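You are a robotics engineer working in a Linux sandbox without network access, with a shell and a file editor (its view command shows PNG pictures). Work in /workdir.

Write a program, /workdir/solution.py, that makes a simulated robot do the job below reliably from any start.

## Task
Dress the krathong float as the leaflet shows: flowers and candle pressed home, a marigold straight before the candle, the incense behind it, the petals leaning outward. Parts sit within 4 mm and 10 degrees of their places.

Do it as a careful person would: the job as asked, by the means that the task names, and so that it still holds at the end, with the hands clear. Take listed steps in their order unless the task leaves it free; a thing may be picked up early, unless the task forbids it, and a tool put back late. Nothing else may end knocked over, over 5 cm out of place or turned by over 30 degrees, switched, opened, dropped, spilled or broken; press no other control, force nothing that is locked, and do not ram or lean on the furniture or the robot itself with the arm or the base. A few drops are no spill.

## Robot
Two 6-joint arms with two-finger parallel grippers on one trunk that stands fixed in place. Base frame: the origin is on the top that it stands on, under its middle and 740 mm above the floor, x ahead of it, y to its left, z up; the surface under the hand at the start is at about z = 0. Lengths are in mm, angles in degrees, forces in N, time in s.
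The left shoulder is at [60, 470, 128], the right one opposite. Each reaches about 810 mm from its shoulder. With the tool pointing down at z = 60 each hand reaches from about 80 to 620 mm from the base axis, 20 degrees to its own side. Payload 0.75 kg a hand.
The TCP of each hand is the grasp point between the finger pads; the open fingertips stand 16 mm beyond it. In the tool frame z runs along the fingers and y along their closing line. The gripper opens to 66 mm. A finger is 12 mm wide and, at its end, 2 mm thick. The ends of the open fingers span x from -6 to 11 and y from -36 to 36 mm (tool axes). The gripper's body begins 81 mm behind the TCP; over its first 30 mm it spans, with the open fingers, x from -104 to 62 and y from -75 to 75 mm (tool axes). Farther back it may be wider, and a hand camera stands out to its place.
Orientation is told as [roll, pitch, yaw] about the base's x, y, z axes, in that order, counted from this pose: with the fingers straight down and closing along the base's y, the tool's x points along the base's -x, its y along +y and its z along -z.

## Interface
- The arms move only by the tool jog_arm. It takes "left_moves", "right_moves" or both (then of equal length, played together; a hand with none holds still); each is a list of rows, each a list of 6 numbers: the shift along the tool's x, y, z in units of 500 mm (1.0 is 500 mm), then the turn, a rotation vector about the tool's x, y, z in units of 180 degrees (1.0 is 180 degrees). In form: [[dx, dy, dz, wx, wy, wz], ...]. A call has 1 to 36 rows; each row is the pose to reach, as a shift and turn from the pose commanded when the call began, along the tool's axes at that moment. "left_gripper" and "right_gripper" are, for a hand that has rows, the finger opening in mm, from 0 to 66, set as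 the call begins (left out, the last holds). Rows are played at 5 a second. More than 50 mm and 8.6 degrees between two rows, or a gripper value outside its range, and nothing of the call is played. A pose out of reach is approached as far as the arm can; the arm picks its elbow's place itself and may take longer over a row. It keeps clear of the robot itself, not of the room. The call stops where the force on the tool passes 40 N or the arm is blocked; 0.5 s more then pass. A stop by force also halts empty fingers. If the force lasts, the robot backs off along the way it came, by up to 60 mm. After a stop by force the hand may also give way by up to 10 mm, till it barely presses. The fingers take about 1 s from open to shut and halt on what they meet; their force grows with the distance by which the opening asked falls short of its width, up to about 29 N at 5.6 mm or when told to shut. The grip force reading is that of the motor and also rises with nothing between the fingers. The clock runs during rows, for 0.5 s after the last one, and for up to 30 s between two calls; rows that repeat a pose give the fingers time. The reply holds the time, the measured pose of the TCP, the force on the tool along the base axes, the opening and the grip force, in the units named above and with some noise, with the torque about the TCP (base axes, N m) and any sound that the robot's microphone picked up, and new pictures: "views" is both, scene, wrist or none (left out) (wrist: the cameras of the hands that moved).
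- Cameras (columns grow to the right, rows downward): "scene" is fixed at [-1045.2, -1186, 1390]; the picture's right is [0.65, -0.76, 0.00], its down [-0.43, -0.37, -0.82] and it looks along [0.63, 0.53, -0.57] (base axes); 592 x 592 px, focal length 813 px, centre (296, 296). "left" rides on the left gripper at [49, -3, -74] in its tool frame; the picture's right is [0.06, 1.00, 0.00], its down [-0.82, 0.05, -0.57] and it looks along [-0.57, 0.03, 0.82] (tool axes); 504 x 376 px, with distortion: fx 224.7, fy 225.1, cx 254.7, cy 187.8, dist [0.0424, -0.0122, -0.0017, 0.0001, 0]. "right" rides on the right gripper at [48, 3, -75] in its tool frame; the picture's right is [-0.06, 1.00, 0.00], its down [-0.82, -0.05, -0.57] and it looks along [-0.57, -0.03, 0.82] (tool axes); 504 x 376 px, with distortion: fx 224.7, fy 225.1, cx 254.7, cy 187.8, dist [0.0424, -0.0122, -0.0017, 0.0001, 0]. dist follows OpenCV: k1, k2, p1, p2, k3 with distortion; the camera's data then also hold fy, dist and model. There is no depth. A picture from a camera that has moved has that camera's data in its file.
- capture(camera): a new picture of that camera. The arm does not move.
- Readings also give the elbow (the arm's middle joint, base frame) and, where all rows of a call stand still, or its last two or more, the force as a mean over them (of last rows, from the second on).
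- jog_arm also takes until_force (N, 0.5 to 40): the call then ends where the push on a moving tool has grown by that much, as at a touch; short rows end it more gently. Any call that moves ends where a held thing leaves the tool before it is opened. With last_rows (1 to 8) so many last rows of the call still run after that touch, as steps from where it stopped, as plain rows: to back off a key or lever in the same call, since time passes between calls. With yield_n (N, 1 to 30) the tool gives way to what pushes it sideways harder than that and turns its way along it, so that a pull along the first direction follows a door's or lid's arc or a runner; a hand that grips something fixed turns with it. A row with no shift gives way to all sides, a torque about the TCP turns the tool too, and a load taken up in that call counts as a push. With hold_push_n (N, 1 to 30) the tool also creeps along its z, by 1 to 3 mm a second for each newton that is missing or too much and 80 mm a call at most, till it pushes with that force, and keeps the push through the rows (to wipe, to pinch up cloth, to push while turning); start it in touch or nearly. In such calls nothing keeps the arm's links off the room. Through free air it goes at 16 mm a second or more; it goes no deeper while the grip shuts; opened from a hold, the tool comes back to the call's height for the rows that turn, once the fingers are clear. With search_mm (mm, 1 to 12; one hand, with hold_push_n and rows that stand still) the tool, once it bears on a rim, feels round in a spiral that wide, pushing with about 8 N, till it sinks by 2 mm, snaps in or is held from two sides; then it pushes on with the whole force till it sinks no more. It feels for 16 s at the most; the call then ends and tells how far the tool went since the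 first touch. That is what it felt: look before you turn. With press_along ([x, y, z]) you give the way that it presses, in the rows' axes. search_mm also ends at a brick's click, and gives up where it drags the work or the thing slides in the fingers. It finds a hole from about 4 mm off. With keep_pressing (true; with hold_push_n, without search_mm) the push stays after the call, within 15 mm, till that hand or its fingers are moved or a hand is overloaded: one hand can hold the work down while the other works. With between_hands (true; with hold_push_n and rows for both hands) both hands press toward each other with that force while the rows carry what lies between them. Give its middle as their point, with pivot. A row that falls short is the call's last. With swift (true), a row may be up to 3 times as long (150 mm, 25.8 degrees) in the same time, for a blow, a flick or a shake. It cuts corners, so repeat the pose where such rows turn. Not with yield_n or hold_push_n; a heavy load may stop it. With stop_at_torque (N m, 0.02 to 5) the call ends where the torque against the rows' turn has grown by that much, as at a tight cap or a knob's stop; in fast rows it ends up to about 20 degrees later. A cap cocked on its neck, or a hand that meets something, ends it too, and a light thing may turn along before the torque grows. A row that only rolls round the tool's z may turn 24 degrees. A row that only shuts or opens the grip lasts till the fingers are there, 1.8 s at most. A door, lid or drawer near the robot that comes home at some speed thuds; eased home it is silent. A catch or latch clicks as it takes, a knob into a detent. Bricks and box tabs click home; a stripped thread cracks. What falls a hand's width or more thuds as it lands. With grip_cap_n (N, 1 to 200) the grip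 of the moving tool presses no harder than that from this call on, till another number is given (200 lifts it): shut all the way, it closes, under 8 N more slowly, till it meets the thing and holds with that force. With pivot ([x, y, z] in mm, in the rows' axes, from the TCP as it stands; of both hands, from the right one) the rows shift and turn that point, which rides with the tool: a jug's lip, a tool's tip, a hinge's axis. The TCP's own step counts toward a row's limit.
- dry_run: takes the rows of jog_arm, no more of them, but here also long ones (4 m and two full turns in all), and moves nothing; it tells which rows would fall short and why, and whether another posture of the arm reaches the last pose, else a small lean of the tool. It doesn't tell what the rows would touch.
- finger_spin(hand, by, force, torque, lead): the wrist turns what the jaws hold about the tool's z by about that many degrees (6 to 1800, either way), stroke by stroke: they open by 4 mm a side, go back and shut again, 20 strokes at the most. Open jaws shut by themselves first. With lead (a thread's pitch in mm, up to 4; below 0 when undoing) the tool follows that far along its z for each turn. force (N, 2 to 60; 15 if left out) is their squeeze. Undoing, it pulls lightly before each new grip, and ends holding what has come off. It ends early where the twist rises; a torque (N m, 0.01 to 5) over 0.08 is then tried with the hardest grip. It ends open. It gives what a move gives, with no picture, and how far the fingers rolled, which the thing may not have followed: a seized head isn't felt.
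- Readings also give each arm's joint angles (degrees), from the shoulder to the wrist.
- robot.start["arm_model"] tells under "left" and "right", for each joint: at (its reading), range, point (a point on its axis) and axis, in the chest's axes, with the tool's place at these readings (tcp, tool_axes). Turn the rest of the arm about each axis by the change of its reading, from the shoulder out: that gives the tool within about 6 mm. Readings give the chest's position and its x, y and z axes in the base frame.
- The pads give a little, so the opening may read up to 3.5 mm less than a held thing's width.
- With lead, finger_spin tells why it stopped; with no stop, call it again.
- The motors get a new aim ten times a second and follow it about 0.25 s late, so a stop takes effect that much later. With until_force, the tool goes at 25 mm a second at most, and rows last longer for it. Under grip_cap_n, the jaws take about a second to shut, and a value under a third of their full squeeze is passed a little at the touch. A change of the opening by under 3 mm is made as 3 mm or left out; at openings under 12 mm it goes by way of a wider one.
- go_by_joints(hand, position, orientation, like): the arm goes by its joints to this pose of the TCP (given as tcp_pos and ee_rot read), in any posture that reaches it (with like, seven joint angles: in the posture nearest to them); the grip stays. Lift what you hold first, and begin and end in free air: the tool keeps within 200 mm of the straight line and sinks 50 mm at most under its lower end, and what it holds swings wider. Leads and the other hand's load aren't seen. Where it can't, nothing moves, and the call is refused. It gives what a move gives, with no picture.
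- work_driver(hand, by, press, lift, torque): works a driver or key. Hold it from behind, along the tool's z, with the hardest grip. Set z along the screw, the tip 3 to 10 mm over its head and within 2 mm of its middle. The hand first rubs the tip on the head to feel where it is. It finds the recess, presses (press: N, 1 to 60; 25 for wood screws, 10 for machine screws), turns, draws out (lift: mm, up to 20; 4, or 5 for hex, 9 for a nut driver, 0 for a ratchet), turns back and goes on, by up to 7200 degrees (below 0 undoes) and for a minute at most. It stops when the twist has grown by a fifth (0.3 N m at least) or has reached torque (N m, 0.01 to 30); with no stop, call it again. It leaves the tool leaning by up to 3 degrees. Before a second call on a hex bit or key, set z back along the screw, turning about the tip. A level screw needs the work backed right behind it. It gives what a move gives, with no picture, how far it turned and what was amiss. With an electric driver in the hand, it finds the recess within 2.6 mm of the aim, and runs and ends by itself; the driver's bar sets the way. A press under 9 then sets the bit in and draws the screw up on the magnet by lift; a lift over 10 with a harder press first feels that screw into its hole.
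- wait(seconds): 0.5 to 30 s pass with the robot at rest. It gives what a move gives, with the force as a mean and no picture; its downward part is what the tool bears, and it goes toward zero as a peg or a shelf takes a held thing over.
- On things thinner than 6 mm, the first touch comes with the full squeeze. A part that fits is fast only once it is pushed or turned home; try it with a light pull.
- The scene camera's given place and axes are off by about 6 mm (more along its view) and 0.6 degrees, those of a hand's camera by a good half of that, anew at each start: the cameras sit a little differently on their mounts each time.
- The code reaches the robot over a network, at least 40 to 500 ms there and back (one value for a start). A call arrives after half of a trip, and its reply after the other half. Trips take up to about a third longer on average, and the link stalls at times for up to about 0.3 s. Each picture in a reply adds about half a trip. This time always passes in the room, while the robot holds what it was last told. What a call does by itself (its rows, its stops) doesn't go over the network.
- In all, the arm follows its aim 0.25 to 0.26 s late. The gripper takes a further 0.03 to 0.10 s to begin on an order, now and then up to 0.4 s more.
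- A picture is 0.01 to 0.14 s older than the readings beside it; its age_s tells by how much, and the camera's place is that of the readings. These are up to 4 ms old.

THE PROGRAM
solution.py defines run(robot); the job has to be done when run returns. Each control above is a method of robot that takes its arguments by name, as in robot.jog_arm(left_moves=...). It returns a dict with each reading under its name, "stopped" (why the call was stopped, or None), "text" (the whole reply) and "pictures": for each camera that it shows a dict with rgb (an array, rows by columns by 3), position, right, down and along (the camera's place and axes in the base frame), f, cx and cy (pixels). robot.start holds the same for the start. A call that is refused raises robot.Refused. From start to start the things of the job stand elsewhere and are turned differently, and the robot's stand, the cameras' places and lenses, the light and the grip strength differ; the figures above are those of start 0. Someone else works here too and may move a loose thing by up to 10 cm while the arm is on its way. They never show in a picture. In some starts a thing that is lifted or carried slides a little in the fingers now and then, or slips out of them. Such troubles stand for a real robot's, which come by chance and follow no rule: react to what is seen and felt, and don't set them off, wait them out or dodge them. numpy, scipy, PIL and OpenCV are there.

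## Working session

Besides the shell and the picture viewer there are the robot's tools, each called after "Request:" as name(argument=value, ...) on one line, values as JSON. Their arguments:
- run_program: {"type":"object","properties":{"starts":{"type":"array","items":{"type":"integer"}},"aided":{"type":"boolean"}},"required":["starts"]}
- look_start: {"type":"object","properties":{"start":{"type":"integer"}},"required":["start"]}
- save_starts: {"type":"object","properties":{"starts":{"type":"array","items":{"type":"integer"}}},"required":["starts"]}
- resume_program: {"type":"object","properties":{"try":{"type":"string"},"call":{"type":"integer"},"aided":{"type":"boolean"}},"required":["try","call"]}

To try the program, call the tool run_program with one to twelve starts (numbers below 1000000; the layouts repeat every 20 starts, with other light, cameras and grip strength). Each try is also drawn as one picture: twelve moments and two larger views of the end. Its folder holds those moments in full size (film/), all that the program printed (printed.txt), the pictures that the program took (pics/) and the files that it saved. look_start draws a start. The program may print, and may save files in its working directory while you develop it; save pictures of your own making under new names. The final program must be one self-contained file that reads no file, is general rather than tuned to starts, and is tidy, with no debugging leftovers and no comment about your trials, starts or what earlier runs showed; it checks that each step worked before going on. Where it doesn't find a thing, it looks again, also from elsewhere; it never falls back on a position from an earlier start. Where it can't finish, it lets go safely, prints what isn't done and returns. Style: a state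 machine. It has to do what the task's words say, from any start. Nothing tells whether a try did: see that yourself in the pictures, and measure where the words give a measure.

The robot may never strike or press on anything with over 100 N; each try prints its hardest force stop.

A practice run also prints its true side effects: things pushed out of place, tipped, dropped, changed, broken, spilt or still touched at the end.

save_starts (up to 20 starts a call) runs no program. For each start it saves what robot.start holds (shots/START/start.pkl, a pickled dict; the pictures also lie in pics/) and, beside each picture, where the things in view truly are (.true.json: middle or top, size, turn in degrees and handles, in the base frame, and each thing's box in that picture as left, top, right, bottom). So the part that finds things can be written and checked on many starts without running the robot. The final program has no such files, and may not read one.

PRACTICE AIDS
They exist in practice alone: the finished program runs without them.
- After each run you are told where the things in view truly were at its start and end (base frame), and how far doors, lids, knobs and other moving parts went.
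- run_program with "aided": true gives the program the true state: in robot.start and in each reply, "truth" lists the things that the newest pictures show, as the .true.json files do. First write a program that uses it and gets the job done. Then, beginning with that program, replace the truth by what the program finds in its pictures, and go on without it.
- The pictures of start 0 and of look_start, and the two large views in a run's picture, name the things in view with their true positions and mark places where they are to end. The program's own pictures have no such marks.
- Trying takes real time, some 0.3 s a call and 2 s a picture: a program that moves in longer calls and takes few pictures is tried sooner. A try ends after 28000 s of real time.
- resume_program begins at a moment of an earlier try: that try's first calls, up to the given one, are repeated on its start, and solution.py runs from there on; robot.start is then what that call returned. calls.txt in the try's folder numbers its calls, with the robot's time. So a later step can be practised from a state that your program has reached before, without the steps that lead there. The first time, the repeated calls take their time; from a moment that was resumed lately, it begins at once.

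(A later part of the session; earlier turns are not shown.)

```bash
cd /workdir && wc -l src/*.py
```

```text
   104 src/a_geom.py
   147 src/b_arm.py
   260 src/c_vision.py
   141 src/d_hand.py
   317 src/e_parts.py
   305 src/f_things.py
   280 src/g_plan.py
   624 src/h_job.py
  2178 total
```

```bash
cd /workdir && cat src/e_parts.py
```

```text
# ---------------------------------------------------------------- the parts
# A part's origin is the point of its pin or tab, with z up; a petal leans toward its x.

BLADE = shift(0, 0, 18) @ rot_y(10.5)
BLADE_OUTLINE = ((0, 26), (10, 26), (20, 26), (32, 22), (44, 18), (55.5, 9.5), (67, 1))     # height, half width
SLIDES = vec(0, 4, 8, 12, 16)               # how far a petal may have slid out of the fingers,
SLIDE_TOLLS = vec(0, 2, 2, 3, 4.5)          # and how unlikely that is, as a logarithm


def ring(radius, height, count=12):
    angles = np.arange(count) * 2 * np.pi / count
    return np.c_[radius * np.cos(angles), radius * np.sin(angles), np.full(count, height)]


def box(half_x, half_y, low, high):
    return np.array([[x, y, z] for x in (-half_x, half_x) for y in (-half_y, half_y) for z in (low, high)], float)


def rod(radius, low, high):
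    return np.vstack([ring(radius, z) for z in np.linspace(low, high, int((high - low) / 5) + 2)])


def pompom(radius, half_height, middle, squareness):
    """A flower head: something between a ball and a cube."""
    sphere = np.vstack([ring(np.cos(a), np.sin(a), 24) for a in np.radians(np.arange(-80, 81, 20))])
    sphere /= np.linalg.norm(sphere, squareness, axis=1, keepdims=True)
    return sphere * vec(radius, radius, half_height) + vec(0, 0, middle)


def blade():
    return apply(BLADE, [[x, y * width, z] for z, width in BLADE_OUTLINE
                         for x in (-2, 2.3) for y in (-1, -0.5, 0, 0.5, 1)])


def grips(yaws, reach, *choices, frame=np.eye(4)):
    """Tolls and tool poses for a part: each choice is a height on it and a lean, the best one first.

    The part lies this far along the fingers.
    """
    return [(0.3 * rank, frame @ hand_pose(height * UP, yaw, lean) @ shift(-1, 0, -reach))
            for rank, (height, lean) in enumerate(choices) for yaw in yaws]


@dataclass
class Kind:
    name: str
    side: str               # the hand that sets it
    colour: str
    body: np.ndarray        # points all over what shows of it when it stands
    stem: np.ndarray        # and over its pin or tab
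    depth: float            # how deep it stands in its rack and in the slice
    snaps: bool
    grips: list             # tolls and tool poses in which to take it when it stands
    opening: float          # to go round it and to let it go
    shut: float             # the opening asked to hold it; flowers and petals would be crushed by less
    squeeze: float          # the grip's greatest force
    widths: tuple           # the least and the greatest opening that reads when it is held
    pin: tuple = ()         # where its pin shows above the point, its radius, and the colour weights that find it

    @property
    def core(self):
        """Points well inside its outline."""
        return 0.75 * self.body + 0.25 * self.body.mean(axis=0)


SQUARE, ROUND = range(0, 360, 90), range(0, 360, 12)
KINDS = {kind.name: kind for kind in (
    Kind("marigold", "right", "orange", pompom(15.9, 11.4, 32.4, 3.0), rod(1.4, 0, 21), 20, True,
         grips(SQUARE, 9, (33, 35)), 42, 21, 20, (21.8, 36), (9, 1.4, (0, -1, 0))),
    Kind("amaranth", "right", "purple", pompom(11.1, 11.0, 31.3, 2.7), rod(1.4, 0, 21), 20, True,
         grips(SQUARE, 9.5, (32, 35)), 30, 13.8, 14, (14.4, 26), (11, 1.4, (0, -1, 0))),
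    Kind("candle", "right", "yellow", rod(6.8, 20.2, 90), rod(1.8, 0, 20), 20, True,
         grips(ROUND, 2, (68, 32)), 26, 0, 20, (9, 16), (10, 1.8, (0, -1, 0))),
    Kind("incense", "right", "wood", rod(2.45, 45, 140), rod(1.5, 0, 45), 22, False,
         grips(ROUND, 3, (88, 28), (106, 22), (131, 14)), 15, 0, 28, (0.9, 7), (30, 1.5, (1, -1, 0))),
    Kind("petal", "left", "green", blade(), box(1.3, 10, 0, 18), 18, False,
         grips((-90, 90), 0, (44, 0), (44, 12), (44, 24), (44, -12), frame=BLADE @ shift(0.45, 0, 0)),
         26, 1.5, 20, (3, 9)))}


class Part:
    """A part on a pin, placed relative to whatever holds it: a rack, a hand, the slice or the table."""

    spread = vec(2, 0.8, 0.7, 1.5, 2.5, 0.5)        # how far it may have moved in the fingers

    def __init__(self, kind, holder, local):
        self.kind, self.holder, self.local = KINDS[kind], holder, local
        self.rack, self.place = holder, local       # where it belongs until it is set
        self.taken = self.gripped = None        # how it sat in the hand at first, and when that was last sure
        self.doubts = 0         # how often it was not found in its place
        self.tried = []         # the grips that have been tried on it
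        self.missed = []        # the poses in the slice for which it did not go in

    @property
    def pose(self):
        return self.holder.pose @ self.local

    def backed(self, grip, distance):
        """A tool pose on the part, drawn back along the part's length."""
        return shift(self.pose[:3, 2] * distance) @ grip

    def hover(self, grip):
        """Where the hand stops to look before it goes to a grip, with the fingertips above the part."""
        extra = max(self.kind.body[:, 2].max() - grip[2, 3] - 27, 0) * bool(self.kind.pin)
        pose = self.pose @ grip
        return self.backed(shift(unit(pose[:3, 0] * vec(1, 1, 0)) * extra / 2) @ pose, 55 + extra)

    def squared(self, local):
        """The turn by which closing fingers lay the part in their middle plane."""
        return np.cross(local[:3, 2], unit(local[:3, 2] * vec(1, 0, 1)))

    def taken_by(self, hand, spot):
        """Pass into a hand whose fingers meet at this spot."""
        local = inverse(hand.pose) @ self.pose
        spot = apply(local, spot)
        self.holder, self.local = hand, nudge(local, np.r_[0, -spot[1], 0, np.degrees(self.squared(local))], spot)
        self.taken = self.gripped = self.local
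        return self

    def match(self, view, pose, reach):
        return weighted(trace(view, *silhouette(view, apply(pose, self.kind.body), 3.0), self.kind.colour, reach), 0.12)

    def shown(self, view):
        """The share of the part that has its colour in the view, of what the fingers leave to see.

        A part that does not snap in may lean a little in its seat.
        """
        leans = [0.0] if self.kind.snaps else np.linspace(-4.5, 4.5, 7)
        points = np.array([apply(nudge(self.pose, vec(0, 0, 0, x, y, 0), apply(self.pose, 10 * UP)), self.kind.core)
                           for x in leans for y in leans])
        free = view.shows(view.project(points)) * (1 - view.share("black", points))
        coloured = view.share(self.kind.colour, points) * free
        return float((coloured.sum(axis=1) / np.maximum(free.sum(axis=1), 5)).max())

    def stands(self, view):
        """Whether the part shows in its place to the hand that has just let go of it."""
        return self.shown(view) > 0.4

    def axes(self, view):
        """The axes along which spread is told."""
        return rot_z(heading(view.pose[:, 2]))

    def match_held(self, view, pose, reach):
        return self.match(view, pose, reach)

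    def ends(self, view, pose, frame):
        """Rows like those of trace for the marks that tell where the part's point is, and how far it has slid."""
        point = trace_pin(view, pose, *self.kind.pin)
        return None if point is None else pin_down(np.zeros((1, 3)), [point], 6.0), 0.0

    def slid(self, distance):
        """The part's pose if it has slid this far out along the fingers."""
        return self.holder.pose @ shift(0, 0, distance) @ self.gripped

    def track_in_hand(self, view):
        """Find how the part sits between the fingers, starting from how it was gripped."""
        frame = shift(self.holder.pose[:3, 3]) @ self.axes(view)
        fit = Fit(view, self.pose, lambda pose, reach: self.match_held(view, pose, reach), self.spread, (14, 6, 3),
                  frame)
        ends, slide = self.ends(view, fit.pose, frame)
        if ends is not None:
            def match(pose, reach):
                return np.vstack([self.match_held(view, pose, reach), np.c_[apply(pose, ends[:, :3]), ends[:, 3:]]])
            fit = Fit(view, self.slid(slide), match, self.spread, (20, 6, 3), frame)
        note('in hand', fit.change, 'slide', slide, fit.count, len(fit.misses), ends is not None and fit.misses[-len(ends):])
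        if length((fit.change / self.spread)) < 6:
            self.local = inverse(self.holder.pose) @ fit.pose

    def bumped(self, error):
        """The point has met something, and was this much higher than it seemed."""
        self.local = self.gripped = inverse(self.holder.pose) @ raised(self.pose, error)


class Stick(Part):
    """An incense stick."""

    red_end = 40.0      # how far up from its point it is red

    def seek(self, sights):
        """Find how it leans in its hole and how far it is drawn out, from views and the rack's poses in them."""
        def contrast(image, points, gap):
            found = []
            for view, pose in sights:
                pixels = view.project(apply(pose @ self.place, points))
                across = (pixels[:, -1:] - pixels[:, :1])[..., ::-1] * vec(1, -1)
                across *= gap / (np.linalg.norm(across, axis=2, keepdims=True) + 1e-9)
                left, middle, right = (sample(image(view), pixels + side * across) for side in (-1, 0, 1))
                found.append(np.clip(middle - np.maximum(left, right), 0, 0.6))
            return np.mean(found, axis=0)
        mouth, slopes = self.kind.depth * UP, np.arange(-0.7, 0.7, 0.015)
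        ways = np.array([unit(vec(x, y, 1)) for x in slopes for y in slopes])
        lines = mouth + ways[:, None] * np.arange(3.0, 118.0, 3.0)[:, None]
        merits = (contrast(lambda view: view.red, lines[:, :12], 4).mean(axis=1)
                  + contrast(lambda view: view.mask("wood"), lines[:, 12:], 6).mean(axis=1))
        way, heights = unit(ways[merits > 0.95 * merits.max()].mean(axis=0)), np.arange(3.0, 50.0, 0.5)
        red = np.mean([view.share("red", apply(pose @ self.place, mouth + way * heights[:, None]))
                       for view, pose in sights], axis=0)
        rise = heights[np.cumsum(red - red.max() / 2).argmax()] + self.kind.depth - self.red_end
        note('seek', way, float(merits.max()), float(rise), float(red.max()))
        if merits.max() < 0.15 or red.max() < 0.1:
            return False
        turn = np.degrees(np.arccos(way[2])) * unit(np.cross(UP, way))
        self.local = self.place @ nudge(np.eye(4), np.r_[way * np.clip(rise, 0, 20), turn], mouth)
        return True


class Petal(Part):
    """A petal is held by its faces, so the hand's camera sees only the strip of its near edge."""

    spread = vec(0.4, 1.2, 1.6, 1.5, 0.8, 0.6)
    votes = 0       # for the side to which a loose petal is taken to bend

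    def claim(self, views, place):
        """How well the petal is accounted for elsewhere than lying at this place."""
        if self.holder is not self.rack or self.doubts > 1:
            return 0.0
        return np.mean([self.shown(view) for view in views]) + min(length((self.pose[:3, 3] - place)[:2]) / 100, 1)

    def locate(self, view, spread, width=52.0):
        """Find a petal, squeezed to this width and bent either way, by its outline; tell whether that fits."""
        bodies = [body * vec(1, width / 52, 1) for body in (self.kind.body, self.kind.stem)]
        points, steps = apply(self.pose, np.vstack(bodies)), np.linspace(-2, 2, 9) * spread[1]
        moves = sorted((view.pose[:3, :3] @ vec(x, y, 0) for x in steps for y in steps), key=length)
        guess = shift(max(moves, key=lambda move: view.share("green", points + move).mean() - length(move) / 300))
        guess = guess @ self.pose

        def match(pose, reach):
            return weighted(np.vstack([trace(view, *silhouette(view, apply(pose, body), 3.0), "green", reach, "other")
                                       for body in bodies]), 0.3)
        fits = [Fit(view, pose, match, spread, (16, 8, 4, 2), guess @ BLADE @ shift(0, 0, 25))
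                for pose in (guess, guess @ BLADE @ rot_z(180) @ inverse(BLADE))]
        expected = len(silhouette(view, apply(guess, bodies[0]), 3.0)[0])
        note('locate', [fit.count for fit in fits], expected, self.votes, (guess - self.pose)[:3, 3], fits[0].change)
        if max(fit.count for fit in fits) < 0.6 * expected:
            return False
        self.votes += fits[0].count - fits[1].count
        self.local, self.votes = inverse(self.holder.pose) @ fits[self.votes < 0].pose, abs(self.votes)
        return True

    def stands(self, view):
        beyond = apply(self.pose @ BLADE, [[11, y, z] for y in (-15, 0, 15) for z in (25, 35, 45)])
        note('beyond', float(view.share("green", beyond).mean()))
        return super().stands(view) and view.share("green", beyond).mean() < 0.5

    def backed(self, grip, distance):
        return shift((self.pose @ BLADE)[:3, 2] * distance) @ grip

    def squared(self, local):
        face = (local @ BLADE)[:3, 0]
        return np.cross(face, vec(0, np.sign(face[1]), 0))

    def axes(self, view):
        return shift(-(self.pose @ BLADE)[:3, 3]) @ self.pose @ BLADE

    def edge(self, view, pose, *corners):
        """Corners of the outline on the camera's side, in the part's frame."""
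        near = np.sign(apply(inverse(pose), view.pose[:3, 3])[1])
        return apply(BLADE, [[0, near * BLADE_OUTLINE[k][1], BLADE_OUTLINE[k][0]] for k in corners])

    def match_held(self, view, pose, reach):
        low, high = apply(pose, self.edge(view, pose, 2, 4))
        middle, rows = low + (high - low) * np.linspace(0.08, 0.62, 14)[:, None], []
        across = unit(view.project(high) - view.project(low))[::-1] * vec(1, -1)
        for face in np.outer((-2, 2), (pose @ BLADE)[:3, 0]):
            outward = np.sign(across @ (view.project(low + face) - view.project(low)))
            rows.append(trace_rise(view, middle + face, outward * across, min(reach, 6) / 2 + 0.5))
        return weighted(np.vstack(rows), 0.5)

    def bumped(self, error):
        super().bumped(error)
        self.spread = vec(0.4, 1.0, 1.5, 5.0, 0.8, 0.6)

    def ends(self, view, pose, frame):
        """The strip has three marks: the apex, the widest point, where it turns pale, and the base."""
        marks = self.edge(view, pose, 6, 2, 0)
        marks[0, 1] *= -1
        apex, widest, _ = view.project(apply(pose, marks))
        down = unit(widest - apex)

        def distances(pose):
            return (view.project(apply(pose, marks)) - apex) @ down
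        expected = np.array([distances(self.slid(slide)) for slide in SLIDES])
        scatter = np.array([distances(frame @ nudge(np.eye(4), move) @ inverse(frame) @ self.slid(0)) - expected[0]
                            for move in np.diag(self.spread)[1:4]])
        steps = colour_steps(view, apex, down, 45 - expected[0, 0], expected[0, 2] + 35)
        found, noise, slide = read_marks(steps, expected, scatter.T @ scatter)
        rows = [[*marks[k], *down, *(apex + distance * down), 1.2 / noise[k] ** 2] for k, distance in found.items()]
        return np.array(rows) if rows else None, slide


def read_marks(steps, expected, covariance):
    """Take colour steps along a petal's strip for its marks, in the likeliest way.

    expected holds the marks' distances after each of SLIDES. Gives the distances of the marks that show, their
    errors and the slide. The two lower marks may merge into one; the strip between the marks is plain.
    """
    upper = [step for step in steps if step[0] < expected[-1, 0] + 25] + [None]
    lower = [step for step in steps if step[0] > expected[-1, 1] - 30] + [None]
    best = (-np.inf, {}, None, 0.0)
    for apex, widest, base in itertools.product(upper, lower, lower):
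        if not (widest or base) or widest and base and not 0 <= base[0] - widest[0] < 22:
            continue
        found = {k: step[0] for k, step in enumerate((apex, widest, base)) if step}
        noise, used = vec(0.8, 0.5, 2.5 if base is widest else 0.65), {apex, widest, base} - {None}
        passed = [strength for distance, strength in set(steps) - used
                  if found.get(0, expected[-1, 0] + 10) < distance < max(found.values())]
        evidence = (sum(min(np.log(strength / 0.3), 2.6) for _, strength in used) + 1.7 * (base is widest)
                    - np.log(np.maximum(passed, 1)).sum())
        spread = (covariance + np.diag(noise ** 2))[np.ix_([*found], [*found])]
        misses = [*found.values()] - expected[:, [*found]]
        merits = (1.5 * evidence - np.log(np.linalg.det(spread / 25)) / 2 - SLIDE_TOLLS
                  - 5 * np.log1p((misses @ np.linalg.inv(spread) * misses).sum(axis=1) / 7))
        if merits.max() > best[0]:
            best = (merits.max(), found, noise, np.average(SLIDES, weights=np.exp(merits - merits.max())))
    return best[1:]
```

```bash
cd /workdir && cat src/h_job.py
```

```text
# ---------------------------------------------------------------- the job

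PARKED = {"left": hand_pose(vec(240, 420, 260), -15), "right": hand_pose(vec(240, -410, 260), 15)}
OVERVIEW = {"left": ((330, 330), (330, 60)), "right": ((330, -300), (330, -130), (300, 40))}
OFFER = shift(300, -30, 225) @ rot_z(-105) @ rot_y(-70)     # where a petal passes from hand to hand, tip along x
AIM_OFF = (0, 0, 0.5, 0.9, 0, 1.2, 1.4, 0, 1.7, 2.0, 0.7, 2.4)      # by how much to aim beside a seat after misses
FIRM_PUSH, HARDEST_PUSH = 35, 43        # N
PATIENCE, SETBACK = 90, 8       # the steps that one part may take, and as how many a trouble counts


class Job:
    """The state machine. Each state does one step, checks it and returns the next state."""

    def __init__(self, robot):
        self.robot, self.bench = robot, Bench()
        self.slice = self.bench.slice
        self.hands = {side: Hand(robot, side) for side in ("left", "right")}
        self.hand = self.hands["right"]
        self.kind = self.seat = self.home = self.line = None
        self.misses = self.effort = self.drags = 0
        self.alarms = 0             # how often the slice has seemed gone, for this part, without having moved
        self.surveyed = []
        self.searched = False       # whether a fallen petal has been looked for since the last sign of one
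        self.lost_at = None         # where that sign was
        self.wanted = None          # a part that takes extra steps to get at
        self.edge_grip = None       # the left hand's grip while it holds a petal by the edges
        self.trouble = None         # the last thing that went wrong

    def run(self):
        state = self.survey
        while state and self.effort < PATIENCE + 3 * SETBACK:
            self.effort += 1
            if self.effort > PATIENCE:
                state = self.give_up
            note('==', state.__name__)
            try:
                state = state()
            except (Trouble, self.robot.Refused, ValueError, IndexError, cv2.error) as trouble:
                note('TROUBLE', trouble, not isinstance(trouble, Trouble) and _tb.format_exc())
                self.effort, self.trouble, state = self.effort + SETBACK, trouble, self.recover
        self.report()

    def report(self):
        for kind in KINDS:
            count = sum(seat.kind == kind and not seat.part for seat in self.slice.seats)
            if count:
                print(f"Not done: {count} x {kind} not set in the slice.")
            count = sum(seat.kind == kind and seat.doubtful for seat in self.slice.seats if seat.part)
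            if count:
                print(f"Not sure: {count} x {kind} set, but not found to be home.")
        if self.effort > PATIENCE:
            print(f"Gave up: {self.trouble or 'a part does not go in'}.")

    # Moves and looks that the states share.

    def use(self, side):
        """Make this the working hand, with the other one out of its way."""
        if self.hand.side != side:
            self.travel(PARKED[self.hand.side])
            self.hand = self.hands[side]
        return self.hand

    def travel(self, pose, **options):
        self.hand.follow(route(self.hand, pose, self.bench.obstacles()), **options)

    def look_at(self, target, height, turn=0, lean=5):
        self.travel(viewpoint(self.hand, target, height, turn, lean, self.bench.obstacles()))
        return self.hand.look()

    def overview(self):
        return [self.look_at(vec(x, y, 20), 250) for x, y in OVERVIEW[self.hand.side]]

    def find(self, thing, views=None):
        """Look for a thing where it was, then wherever an overview suggests."""
        def places():
            if thing.pose is not None:
                yield thing.pose
            yield from thing.candidates(views or self.overview())
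        for place in places():
            for height, turn, lean in ((215, 0, 10), (200, -40, 20), (200, 40, 20)):
                if thing.track(self.hand, self.look_at(apply(place, thing.top * UP), height, turn, lean)):
                    return
        raise Trouble(f"the {thing.name} is nowhere to be seen")

    def calibrate(self):
        """Learn the working hand's errors from views of the slice; return an overview."""
        hand = self.hand
        views = self.overview()
        hand.white = table_colour(views)
        for view in views:
            view.paint(hand.white)
        self.find(self.slice, views)
        sights = []
        for height, turn, lean in ((175, -55, 15), (175, 0, 28), (175, 55, 15), (165, 15, 0),
                                   (150, -30, 25), (150, 30, 25), (150, 0, 12)):
            if len(sights) < 4:
                view = self.look_at(apply(self.slice.pose, SLICE_TOP * UP), height, turn, lean)
                sights += [view] * self.slice.track(hand, view)
        if len(sights) < 2:
            raise Trouble("the slice shows too poorly to go by")
        hand.find_fingers(views + sights)
        hand.calibrate(sights)
        note('offsets', hand.offsets, 'mount', difference(hand.mount, hand.stated_mount)[:3])
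        self.find(self.slice)
        for view in views:
            view.pose = hand.model(view.read, hand.offsets) @ hand.mount
        return views

    def drag(self, thing, way):
        """Press the fingertips on a thing and draw it along; tell whether there was room to do that."""
        hand = self.hand
        cost, grip = self.bench.plan_drag(hand, thing, way)
        note('drag', thing.name, way, 'cost', cost)
        if cost >= BLOCKED:
            return False
        self.travel(raised(thing.pose @ grip, 45), grip=12)
        before = thing.pose
        if not thing.track(hand, hand.look()) or length(difference(thing.pose, before)) > 15:
            raise Trouble(f"the {thing.name} is not where it was")
        hand.go(raised(thing.pose @ grip, -3), 8)
        start = hand.read
        hand.bear([start] * 2, FINGERTIPS, -20 * UP)
        hand.bear(hand.straight(start, shift(way) @ start, 8), FINGERTIPS, 3 * unit(way) - 20 * UP)
        hand.relax()
        thing.pose = shift(way) @ thing.pose
        hand.go(raised(hand.pose, 45))
        self.find(thing)
        return True

    def over_seat(self, height):
        """The hand's pose with the held part's point this high over the mouth of its seat."""
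        return raised(self.slice.pose @ self.home @ inverse(self.hand.part.local), self.kind.depth + height)

    def mouth(self):
        return (self.slice.pose @ self.seat.pose)[:3, 3]

    def offset(self):
        """Where the held part's point is, counted from the mouth of its seat."""
        return self.hand.part.pose[:3, 3] - self.mouth()

    def backdrop(self, pose):
        """From 0 to 1, how plain the slice is behind the held part's point, seen with the hand in this pose."""
        hand = self.hand
        if not self.kind.pin:
            return 1.0
        eye, pin = (pose @ hand.mount)[:3, 3], apply(pose @ hand.part.local, np.outer((-3, 0, 3, 6), UP))
        behind = eye + (pin - eye) * (eye[2] - SLICE_TOP) / (eye[2] - pin[:, 2:])
        like_pin = [seat for seat in self.slice.seats if seat.part or self.kind.name != "incense"]
        holes = apply(self.slice.pose, np.reshape([seat.pose[:3, 3] for seat in like_pin], (-1, 3)))
        return min(ramp(np.linalg.norm(holes[:, None] - behind, axis=2).min(initial=99), 3.5, 6.5),
                   1 - self.bench.obstacles().hidden(eye, behind[1]))

    def sight(self):
        """Find the slice in a new view, and the held part too where its point shows well.

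        After two false alarms, a view that shows the slice too poorly is passed over.
        """
        hand = self.hand
        view = hand.look()
        if not hand.holds():
            raise Trouble(f"the {self.kind.name} has slipped out")
        if not self.slice.track(hand, view) and self.alarms < 2:
            self.alarms += 1
            raise Trouble("the slice is not where it was")
        if self.backdrop(hand.pose) > 0.5 and self.offset()[2] > 1.8:
            hand.part.track_in_hand(view)
        note('off', self.offset(), 'turn', difference(hand.part.pose, self.slice.pose @ self.home)[3:])

    def sight_fallen(self, petal, turn, slack):
        view = self.look_at(apply(petal.pose @ BLADE, 25 * UP), 150, turn)
        petal.rack.track(self.hand, view)
        return petal.locate(view, vec(1, slack, slack, slack, 1.5, 1.5))

    def push(self, line, point, limit, enough=lambda: False):
        """Push down along the vertical through a read pose, ever harder, until it snaps or that is enough.

        If the robot stops for the force, the push simply ends.
        """
        hand, bias = self.hand, np.zeros(6)
        with contextlib.suppress(Trouble):
            for force in range(7, limit + 1, 4):
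                if hand.snapped or enough():
                    break
                upright = raised(line, hand.read[2, 3] - line[2, 3])
                bias[3:] += 0.6 * (hand.solve(upright) - hand.solve(hand.read))[3:] * (force > 7)
                hand.bear([upright] * 2, point, -force * UP, bias)
                note('press', force, difference(hand.read, line), hand.force, hand.snapped, hand.part and self.offset()[2])

    def swing_back(self):
        """A stick that stands on the slice swivels in the fingers with every miss; undo that once it has added up."""
        hand, part = self.hand, self.hand.part
        ahead = unit(hand.pose[:3, 0] * vec(1, 1, 0))
        swing = ahead @ (self.mouth() - (hand.pose @ part.taken)[:3, 3])
        note('swing', float(swing))
        if abs(swing) > 7:
            hand.bear(hand.straight(hand.read, shift(ahead * swing) @ hand.read, 4), part.local[:3, 3], -4 * UP)
            part.local = part.gripped = part.taken

    def lose(self, part):
        """The part that the working hand had is gone."""
        note('LOST', part.pose[:3, 3])
        self.lost_at, self.searched = part.pose[:3, 3] * vec(1, 1, 0), False
        part.holder = self.hand.part = self.edge_grip = None

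    # The states.

    def survey(self):
        """Let each hand learn its errors and find the slice and its racks."""
        for side in ("left", "right"):
            if side not in self.surveyed:
                self.use(side)
                views = self.calibrate()
                for rack in self.bench.racks:
                    if rack.parts[0].kind.side == side:
                        self.find(rack, views)
                self.surveyed.append(side)
        self.effort = 0
        return self.choose

    def choose(self):
        """Take up the next kind of part in the leaflet's order."""
        self.alarms = 0
        wanted = {seat.kind for seat in self.slice.seats if not seat.part}
        self.kind = next((kind for kind in KINDS.values() if kind.name in wanted), None)
        if self.kind is None:
            return self.finish
        if self.hand.side != self.kind.side:
            self.use(self.kind.side)
            self.find(self.slice)
            self.drags = 0
        if self.kind.name == "petal" and not self.searched:
            return self.search
        if length((self.slice.pose[:3, 3] - self.hand.shoulder)[:2]) > REACH_LIMITS[self.hand.side]:
            if length(self.bench.station(self.hand) - self.slice.pose[:3, 3]) > 25 + 15 * self.drags:
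                return self.draw_slice
        return self.pick

    def draw_slice(self):
        """Bring the slice within easy reach of the working hand."""
        if not self.drag(self.slice, self.bench.station(self.hand) - self.slice.pose[:3, 3]):
            return self.pick
        self.drags += 1
        return self.choose

    def draw_rack(self):
        """Draw a rack a little away from the shoulder, next to which the hand cannot work."""
        rack = self.wanted.rack
        self.find(rack)
        if rack.origin is None or length((rack.pose - rack.origin)[:3, 3]) > 1.5 * RACK_SHIFT:
            rack.origin = rack.pose
        rack.drags += 1
        way = self.bench.clear_of_shoulder(self.hand, self.wanted)
        if length(way) > 8:
            self.drag(rack, way)
        return self.pick

    def seek_stick(self):
        """An incense stick that is not where it belongs may have been jolted half out of its hole."""
        stick, sights = self.wanted, []
        mouth = apply(stick.rack.pose @ stick.place, self.kind.depth * UP)
        self.hand.grip(66)
        for turn, lean in ((-65, 15), (0, 25), (65, 15)):
            view = self.look_at(mouth + 40 * UP, 215, turn, lean)
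            if stick.rack.track(self.hand, view):
                sights.append((view, stick.rack.pose))
        stick.doubts = 0 if len(sights) > 1 and stick.seek(sights) else 2
        return self.pick

    def pick(self):
        """Take the easiest part of the kind out of its rack."""
        hand, kind = self.hand, self.kind
        parts = [part for part in self.bench.parts if part.kind is kind and part.holder in self.bench.racks
                 and part.doubts < 2]
        if not parts:
            if kind.name == "petal":
                return self.search
            raise Trouble(f"there is no {kind.name} in the rack")
        self.wanted = max(parts, key=lambda part: part.doubts)
        if kind.name == "incense" and self.wanted.doubts:
            return self.seek_stick
        cost, part, grip = self.bench.plan_pick(hand, parts)
        note(kind.name, 'pick cost', round(cost, 2), part.pose[:3, 3], hand.solve(part.pose @ grip), grip[2, 3])
        cramped = length((part.pose[:3, 3] - hand.shoulder)[:2]) < 200 and part.rack.drags < 4
        if cramped and (cost >= BLOCKED or len(part.tried) > 1):
            self.wanted = part
            return self.draw_rack
        if cost >= BLOCKED:
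            raise Trouble(f"no {kind.name} can be reached")
        self.travel(part.hover(grip), grip=max(kind.opening, WIDE))
        before, view = part.pose, hand.look()
        tracked = part.holder.track(hand, view)
        note('moved', tracked, difference(part.pose, before), 'shown', part.shown(view))
        if tracked and length(difference(part.pose, before)) > 12:
            return self.pick
        part.tried.append(grip)
        if not tracked:
            self.find(part.holder)
            return self.pick
        if part.shown(view) < (0.6 if kind.name == "incense" and len(part.tried) < 4 else 0.1):
            note('MISSING')
            part.doubts += 1
            return self.pick
        goal = part.pose @ grip
        if length((part.backed(goal, 55) - hand.pose)[:2, 3]) > 4:
            hand.go(part.backed(goal, (hand.pose - goal)[2, 3] - 12), 10)
        hand.go(part.backed(goal, 10), 10)
        hand.creep(np.zeros(3), goal[:3, 3])
        if length(hand.pose[:3, 3] - goal[:3, 3]) > 5:
            raise Trouble(f"the fingers do not get round the {kind.name}")
        hand.grip(kind.shut, grip_cap_n=kind.squeeze)
        note('width', hand.width, difference(hand.pose, goal))
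        if not kind.widths[0] < hand.width < kind.widths[1]:
            part.doubts += 1
            raise Trouble(f"the {kind.name} is not in the fingers")
        hand.part, hand.snapped, self.misses = part.taken_by(hand, grip[:3, 3]), False, 0
        return self.draw_out

    def draw_out(self):
        """Lift the part. A stiff pin that leans outward would wedge and take its light rack along."""
        hand, part, start = self.hand, self.hand.part, self.hand.pose
        if self.kind.name in ("candle", "incense"):
            mouth = part.pose[:3, 3] + part.pose[:3, 2] * (RACK_TOP - part.pose[2, 3])
            axis = unit(UP + 0.04 * unit(part.rack.pose[:3, 3] - mouth * vec(1, 1, 0)))
            leaning = nudge(start, np.r_[0, 0, 0, np.degrees(np.cross(part.pose[:3, 2], axis))], mouth)
            hand.follow([hand.reading_for(raised(leaning, height)) for height in (1, 4, 9, 14)])
            if part.rack.rise(hand.look(), mouth) > 6:
                hand.go(start, 5)
                hand.part, part.holder, part.local = None, part.rack, part.place
                raise Trouble(f"the {self.kind.name} sticks in its rack")
        hand.go(raised(hand.pose, self.kind.depth + 15 - (hand.pose - start)[2, 3]), 7)
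        return self.carry

    def search(self):
        """See whether a petal lies flat, on its rack or on the table."""
        hand, petals = self.hand, [part for part in self.bench.parts if part.kind is self.kind]
        rack, loose = petals[0].rack, [part for part in petals if part.holder is not self.slice]
        views = self.overview()
        if self.lost_at is not None:
            views += [self.look_at(self.lost_at, 250, turn, 0) for turn in (-70, 70)]
        for turn, lean in ((-60, 5), (0, -10), (60, 5)):
            views.append(self.look_at(apply(rack.pose, RACK_TOP * UP), 220, turn, lean))
            rack.track(hand, views[-1])
        for level in (Level(RACK_TOP), Level(0.0)):
            for place in level.candidates(views):
                if rack.covers(place[:3, 3]) != (level.top > RACK_TOP):
                    continue
                petal = min(loose, key=lambda part: part.claim(views[-3:], place[:3, 3]))
                note('FOUND', place[:2, 3], heading(place[:, 0]), level.top, petals.index(petal))
                before = petal.holder, petal.local
                petal.holder, petal.local, petal.votes = level, level.petal_at(place), 0
                if all(self.sight_fallen(petal, turn, slack) for turn, slack in ((-50, 8), (50, 3))):
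                    self.wanted = petal
                    return self.take_up
                petal.holder, petal.local = before
        self.searched = True
        if not any(part.holder is rack and part.doubts < 2 for part in loose):
            raise Trouble("a petal is nowhere to be seen")
        return self.choose

    def take_up(self):
        """A petal that lies flat can only be lifted by its edges."""
        hand, petal = self.hand, self.wanted
        cost, frame, grip = self.bench.plan_edge_grip(hand, petal)
        note('edge grip', cost, hand.solve(frame @ grip))
        if cost >= BLOCKED:
            raise Trouble("the fallen petal cannot be reached")
        self.travel(raised(frame @ grip, 70), grip=66)
        view = hand.look()
        petal.rack.track(hand, view)
        if not petal.locate(view, vec(1, 4, 4, 4, 1.5, 1.5)):
            raise Trouble("the fallen petal is not where it was")
        frame = self.bench.plan_edge_grip(hand, petal)[1]
        hand.go(raised(frame @ grip, 10), 10)
        hand.creep(np.zeros(3), (frame @ grip)[:3, 3])
        hand.lean_on(np.clip((hand.pose - frame @ grip)[2, 3], 0, 3) + 1.5)
        note('down', difference(hand.pose, frame @ grip), hand.force)
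        hand.part, self.edge_grip = petal, grip
        petal.holder, petal.local = hand, inverse(hand.pose) @ petal.pose
        hand.grip(30, grip_cap_n=8)         # far enough for the fingers to follow as the soft petal gives
        note('edge width', hand.width, difference(hand.pose, frame @ grip))
        obstacles = self.bench.obstacles([petal.rack])
        hand.go(max((shift(frame[:3, 0] * along + 45 * UP) @ hand.pose for along in (0, -22, 22)),
                    key=lambda pose: obstacles.gaps(pose, hand.width, petal).min()), 6)
        return self.offer

    def offer(self):
        """See that the petal is in the left hand, and hold it out, upright, to the right one."""
        giver = self.use("left")
        if giver.width < 35 or not giver.part.locate(giver.look(), vec(2, 3, 3, 4, 2, 8), giver.width):
            self.lose(giver.part)
            return self.choose
        self.travel(OFFER @ self.edge_grip)
        self.hand = self.hands["right"]
        return self.take_over

    def take_over(self):
        """Take the offered petal by its faces; then the left hand lets go and makes room."""
        hand, giver, kind = self.hand, self.hands["left"], self.kind
        petal = copy.copy(giver.part)
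        petal.holder, petal.local = Level(0.0), petal.pose
        middle = apply(petal.pose @ BLADE, 25 * UP)
        self.travel(viewpoint(hand, middle, middle[2] + 70, -10, 45, self.bench.obstacles()), grip=50)
        if not petal.locate(hand.look(), vec(12, 12, 12, 5, 5, 5), giver.width):
            raise Trouble("the offered petal does not show")
        for slack in (3.0, 1.5):
            grip = min((grip for _, grip in kind.grips[:2]), key=lambda grip: abs(hand.solve(petal.pose @ grip)[5]))
            hand.go(petal.backed(petal.pose @ grip, 25 + 10 * slack), 15)
            petal.locate(hand.look(), np.full(6, slack), giver.width)
        grip = min((grip for _, grip in kind.grips[:2]), key=lambda grip: abs(hand.solve(petal.pose @ grip)[5]))
        for _ in range(2):
            hand.go(petal.pose @ grip, 8)
        hand.grip(kind.shut, grip_cap_n=kind.squeeze)
        note('taken over', hand.width, difference(hand.pose, petal.pose @ grip))
        if not kind.widths[0] < hand.width < kind.widths[1]:
            raise Trouble("the offered petal is not in the fingers")
        petal.taken_by(hand, grip[:3, 3])
        hand.part, giver.part, self.edge_grip = giver.part, None, None
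        hand.part.holder, hand.part.local, hand.part.gripped = hand, petal.local, petal.local
        hand.part.spread = hand.part.spread + vec(0.2, 2.5, 2.5, 0, 0.2, 0.4)
        hand.snapped, self.misses = False, 0
        giver.grip(66)
        giver.go(giver.pose @ shift(0, 0, -60), 10)
        giver.follow(route(giver, PARKED["left"], self.bench.obstacles()))
        self.find(self.slice)
        return self.carry

    def carry(self):
        """Bring the part over its seat."""
        hand, part = self.hand, self.hand.part
        cost, self.seat, self.home = self.bench.plan_place(hand, part, part.local,
                                                           self.bench.open_seats(hand, self.kind))
        note('place cost', round(cost, 2), 'seat', self.slice.seats.index(self.seat), hand.solve(self.over_seat(0)))
        if cost >= BLOCKED:
            raise Trouble(f"no seat for the {self.kind.name} can be reached")
        self.travel(max((self.over_seat(height) for height in (32, 38, 26, 45)), key=self.backdrop))
        before = self.slice.pose
        self.sight()
        return self.carry if length(difference(self.slice.pose, before)) > 12 else self.align

    def align(self):
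        """Come down on the seat in steps, looking each time."""
        hand, part = self.hand, self.hand.part
        for _ in range(3):
            aim = self.over_seat(16)
            hand.go(aim, 6)
            self.sight()
            if length(difference(self.over_seat(16), aim)) < 4:
                break
        hand.creep(part.local[:3, 3], self.mouth() + 9 * UP)
        if self.offset()[2] > 6.5:
            hand.creep(part.local[:3, 3], self.mouth() + 4.5 * UP)
        self.sight()
        return self.enter

    def enter(self):
        """Put the point into the mouth, so lightly that a miss does no harm; after misses, aim around it."""
        hand, point = self.hand, self.hand.part.local[:3, 3]
        aim = self.mouth() + apply(rot_z(137 * self.misses), vec(AIM_OFF[self.misses % len(AIM_OFF)], 0, 0))
        hand.creep(point, aim, 3.5)
        for count in range(4):
            note('probe', self.offset(), hand.force)
            if self.offset()[2] < -3.5 or count and hand.force[2] > 4:
                break
            hand.lean_on(2.5)
        note('entered', self.offset(), hand.force)
        return self.sink if self.offset()[2] < -2.8 else self.back_off

    def back_off(self):
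        """Lift a part that does not go in. A point that stands on the slice tells how far it reaches."""
        hand, part = self.hand, self.hand.part
        note('BLOCKED')
        height = self.offset()[2]
        part.bumped((np.clip(height, -1.5, 0.5) - height) * (height > -5))
        if self.kind.name == "incense" and height > -5:
            self.swing_back()
        hand.relax()
        if hand.snapped:
            return self.release
        hand.go(raised(hand.pose, 26 - min(height, 0)), 6, touching=True)
        self.misses += 1
        part.missed.append(self.home)
        if self.misses == 7 and self.kind.name == "petal":
            return self.lay_down
        if self.misses % 6 == 0:
            self.find(self.slice)
        if self.misses % 3 == 0:
            return self.carry
        if self.kind.pin:
            self.sight()
        return self.align

    def sink(self):
        """Lower the part to the bottom of its seat; the hand has to follow its aim."""
        hand, kind = self.hand, self.kind
        self.line = hand.read
        for depth in (11, kind.depth + 1) if kind.snaps else (8, 12, kind.depth + 1):
            hand.go(raised(hand.pose, -max(depth + self.offset()[2], 1)), 4, touching=True)
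            note('sunk', self.offset()[2], hand.force, hand.width)
            pushed_back = depth < kind.depth and hand.force[2] > 7
            if (pushed_back or self.offset()[2] > -depth / 2) and not hand.snapped:
                return self.back_off
        return self.press

    def press(self):
        """Push the part home: one that snaps in until it is heard to, a petal, which bruises, only lightly."""
        hand, kind = self.hand, self.kind
        point = hand.part.local[:3, 3]
        if kind.snaps:
            self.push(self.line, point, FIRM_PUSH, lambda: length(hand.force) > FIRM_PUSH - 3)
            return self.release

        def seated():
            return self.offset()[2] < 1.5 - kind.depth and hand.force[2] > 5
        if kind.pin:
            self.push(self.line, point, 11, seated)
        else:
            for _ in range(5):
                if seated() or hand.force[2] > 7:
                    break
                hand.lean_on(2.5)
                note('lean', self.offset()[2], hand.force)
        short = self.offset()[2] + kind.depth
        if short > (4.5 if self.misses < 6 else 8) or kind.pin and short < -8:
            return self.back_off
        return self.release

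    def release(self):
        hand, part = self.hand, self.hand.part
        hand.relax()
        hand.grip(self.kind.opening)
        hand.part, part.holder, part.local, self.seat.part = None, self.slice, self.home, part
        self.misses = 0
        return self.inspect

    def inspect(self):
        """Back away and see that the part stands in its seat, if need be from higher up as well."""
        hand, seat, part = self.hand, self.seat, self.seat.part
        gaping = []
        for _ in range(2):
            hand.go(within_reach(hand, part.backed(hand.pose, 45)), 10)
            view = hand.look()
            tracked = self.slice.track(hand, view)
            seat.doubtful = not (tracked and part.stands(view))
            note('after', not seat.doubtful, part.shown(view))
            if not seat.doubtful:
                break
            gaping.append(tracked and part.shown(view) < 0.3 and self.slice.gapes(view, seat))
        if seat.doubtful and any(gaping):
            seat.part = None
            self.lose(part)
            return self.choose
        if self.kind.snaps and not hand.snapped:
            seat.doubtful = True
            if self.misses < 3:
                return self.push_down
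        self.effort, self.trouble = 0, None
        return self.choose

    def push_down(self):
        """Press a part that has not snapped in home from above, with the shut fingertips."""
        hand, part = self.hand, self.seat.part
        cost, grip = self.bench.plan_push(hand, part)
        note('PUSH', cost)
        if cost >= BLOCKED:
            raise Trouble(f"there is no room to press the {self.kind.name} from above")
        self.travel(raised(part.pose @ grip, 25), grip=4)
        self.slice.track(hand, hand.look())
        hand.go(raised(part.pose @ grip, 10), 6)
        hand.creep(FINGERTIPS, apply(part.pose @ grip, FINGERTIPS) - UP)
        self.push(hand.read, FINGERTIPS, HARDEST_PUSH if self.misses else FIRM_PUSH)
        hand.relax()
        hand.go(raised(hand.pose, 10), 10)
        hand.grip(WIDE)
        self.misses += 1
        return self.inspect

    def recover(self):
        """After a trouble: stop pushing, come up and get one's bearings again."""
        hand = self.hand
        hand.relax()
        if hand.holds() and hand.snapped:
            return self.release
        if hand.part and not hand.holds():
            self.lose(hand.part)
        if not hand.part and self.kind and hand.width < self.kind.opening - 3:
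            hand.grip(self.kind.opening)
        if self.edge_grip is not None and not hand.part:
            hand.go(hand.pose @ shift(0, 0, -50), 10, touching=True)
        elif hand.pose[2, 3] < 200:
            hand.go(within_reach(hand, raised(hand.pose, 45)), 10, touching=True)
        if len(self.surveyed) < 2:
            return self.survey
        if self.edge_grip is not None:
            return self.offer
        before = self.slice.pose
        self.find(self.slice)
        if length(difference(self.slice.pose, before)) > 8:
            self.alarms = 0
        return self.carry if hand.part else self.choose

    def lay_down(self):
        """Lay the held part on a clear spot of the table; a petal can be taken up afresh from there."""
        hand = self.hand
        rest = self.bench.plan_rest(hand)
        self.travel(raised(rest, 40))
        hand.go(rest, 6)
        hand.grip(min(hand.width + 25, 66))
        self.lose(hand.part)
        hand.go(within_reach(hand, raised(rest, 60)), 10)
        return self.choose

    def give_up(self):
        for hand in self.hands.values():
            if hand.holds():
                self.use(hand.side)
                self.lay_down()
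        return self.finish()

    def finish(self):
        self.travel(PARKED[self.hand.side])


def run(robot):
    Job(robot).run()
```

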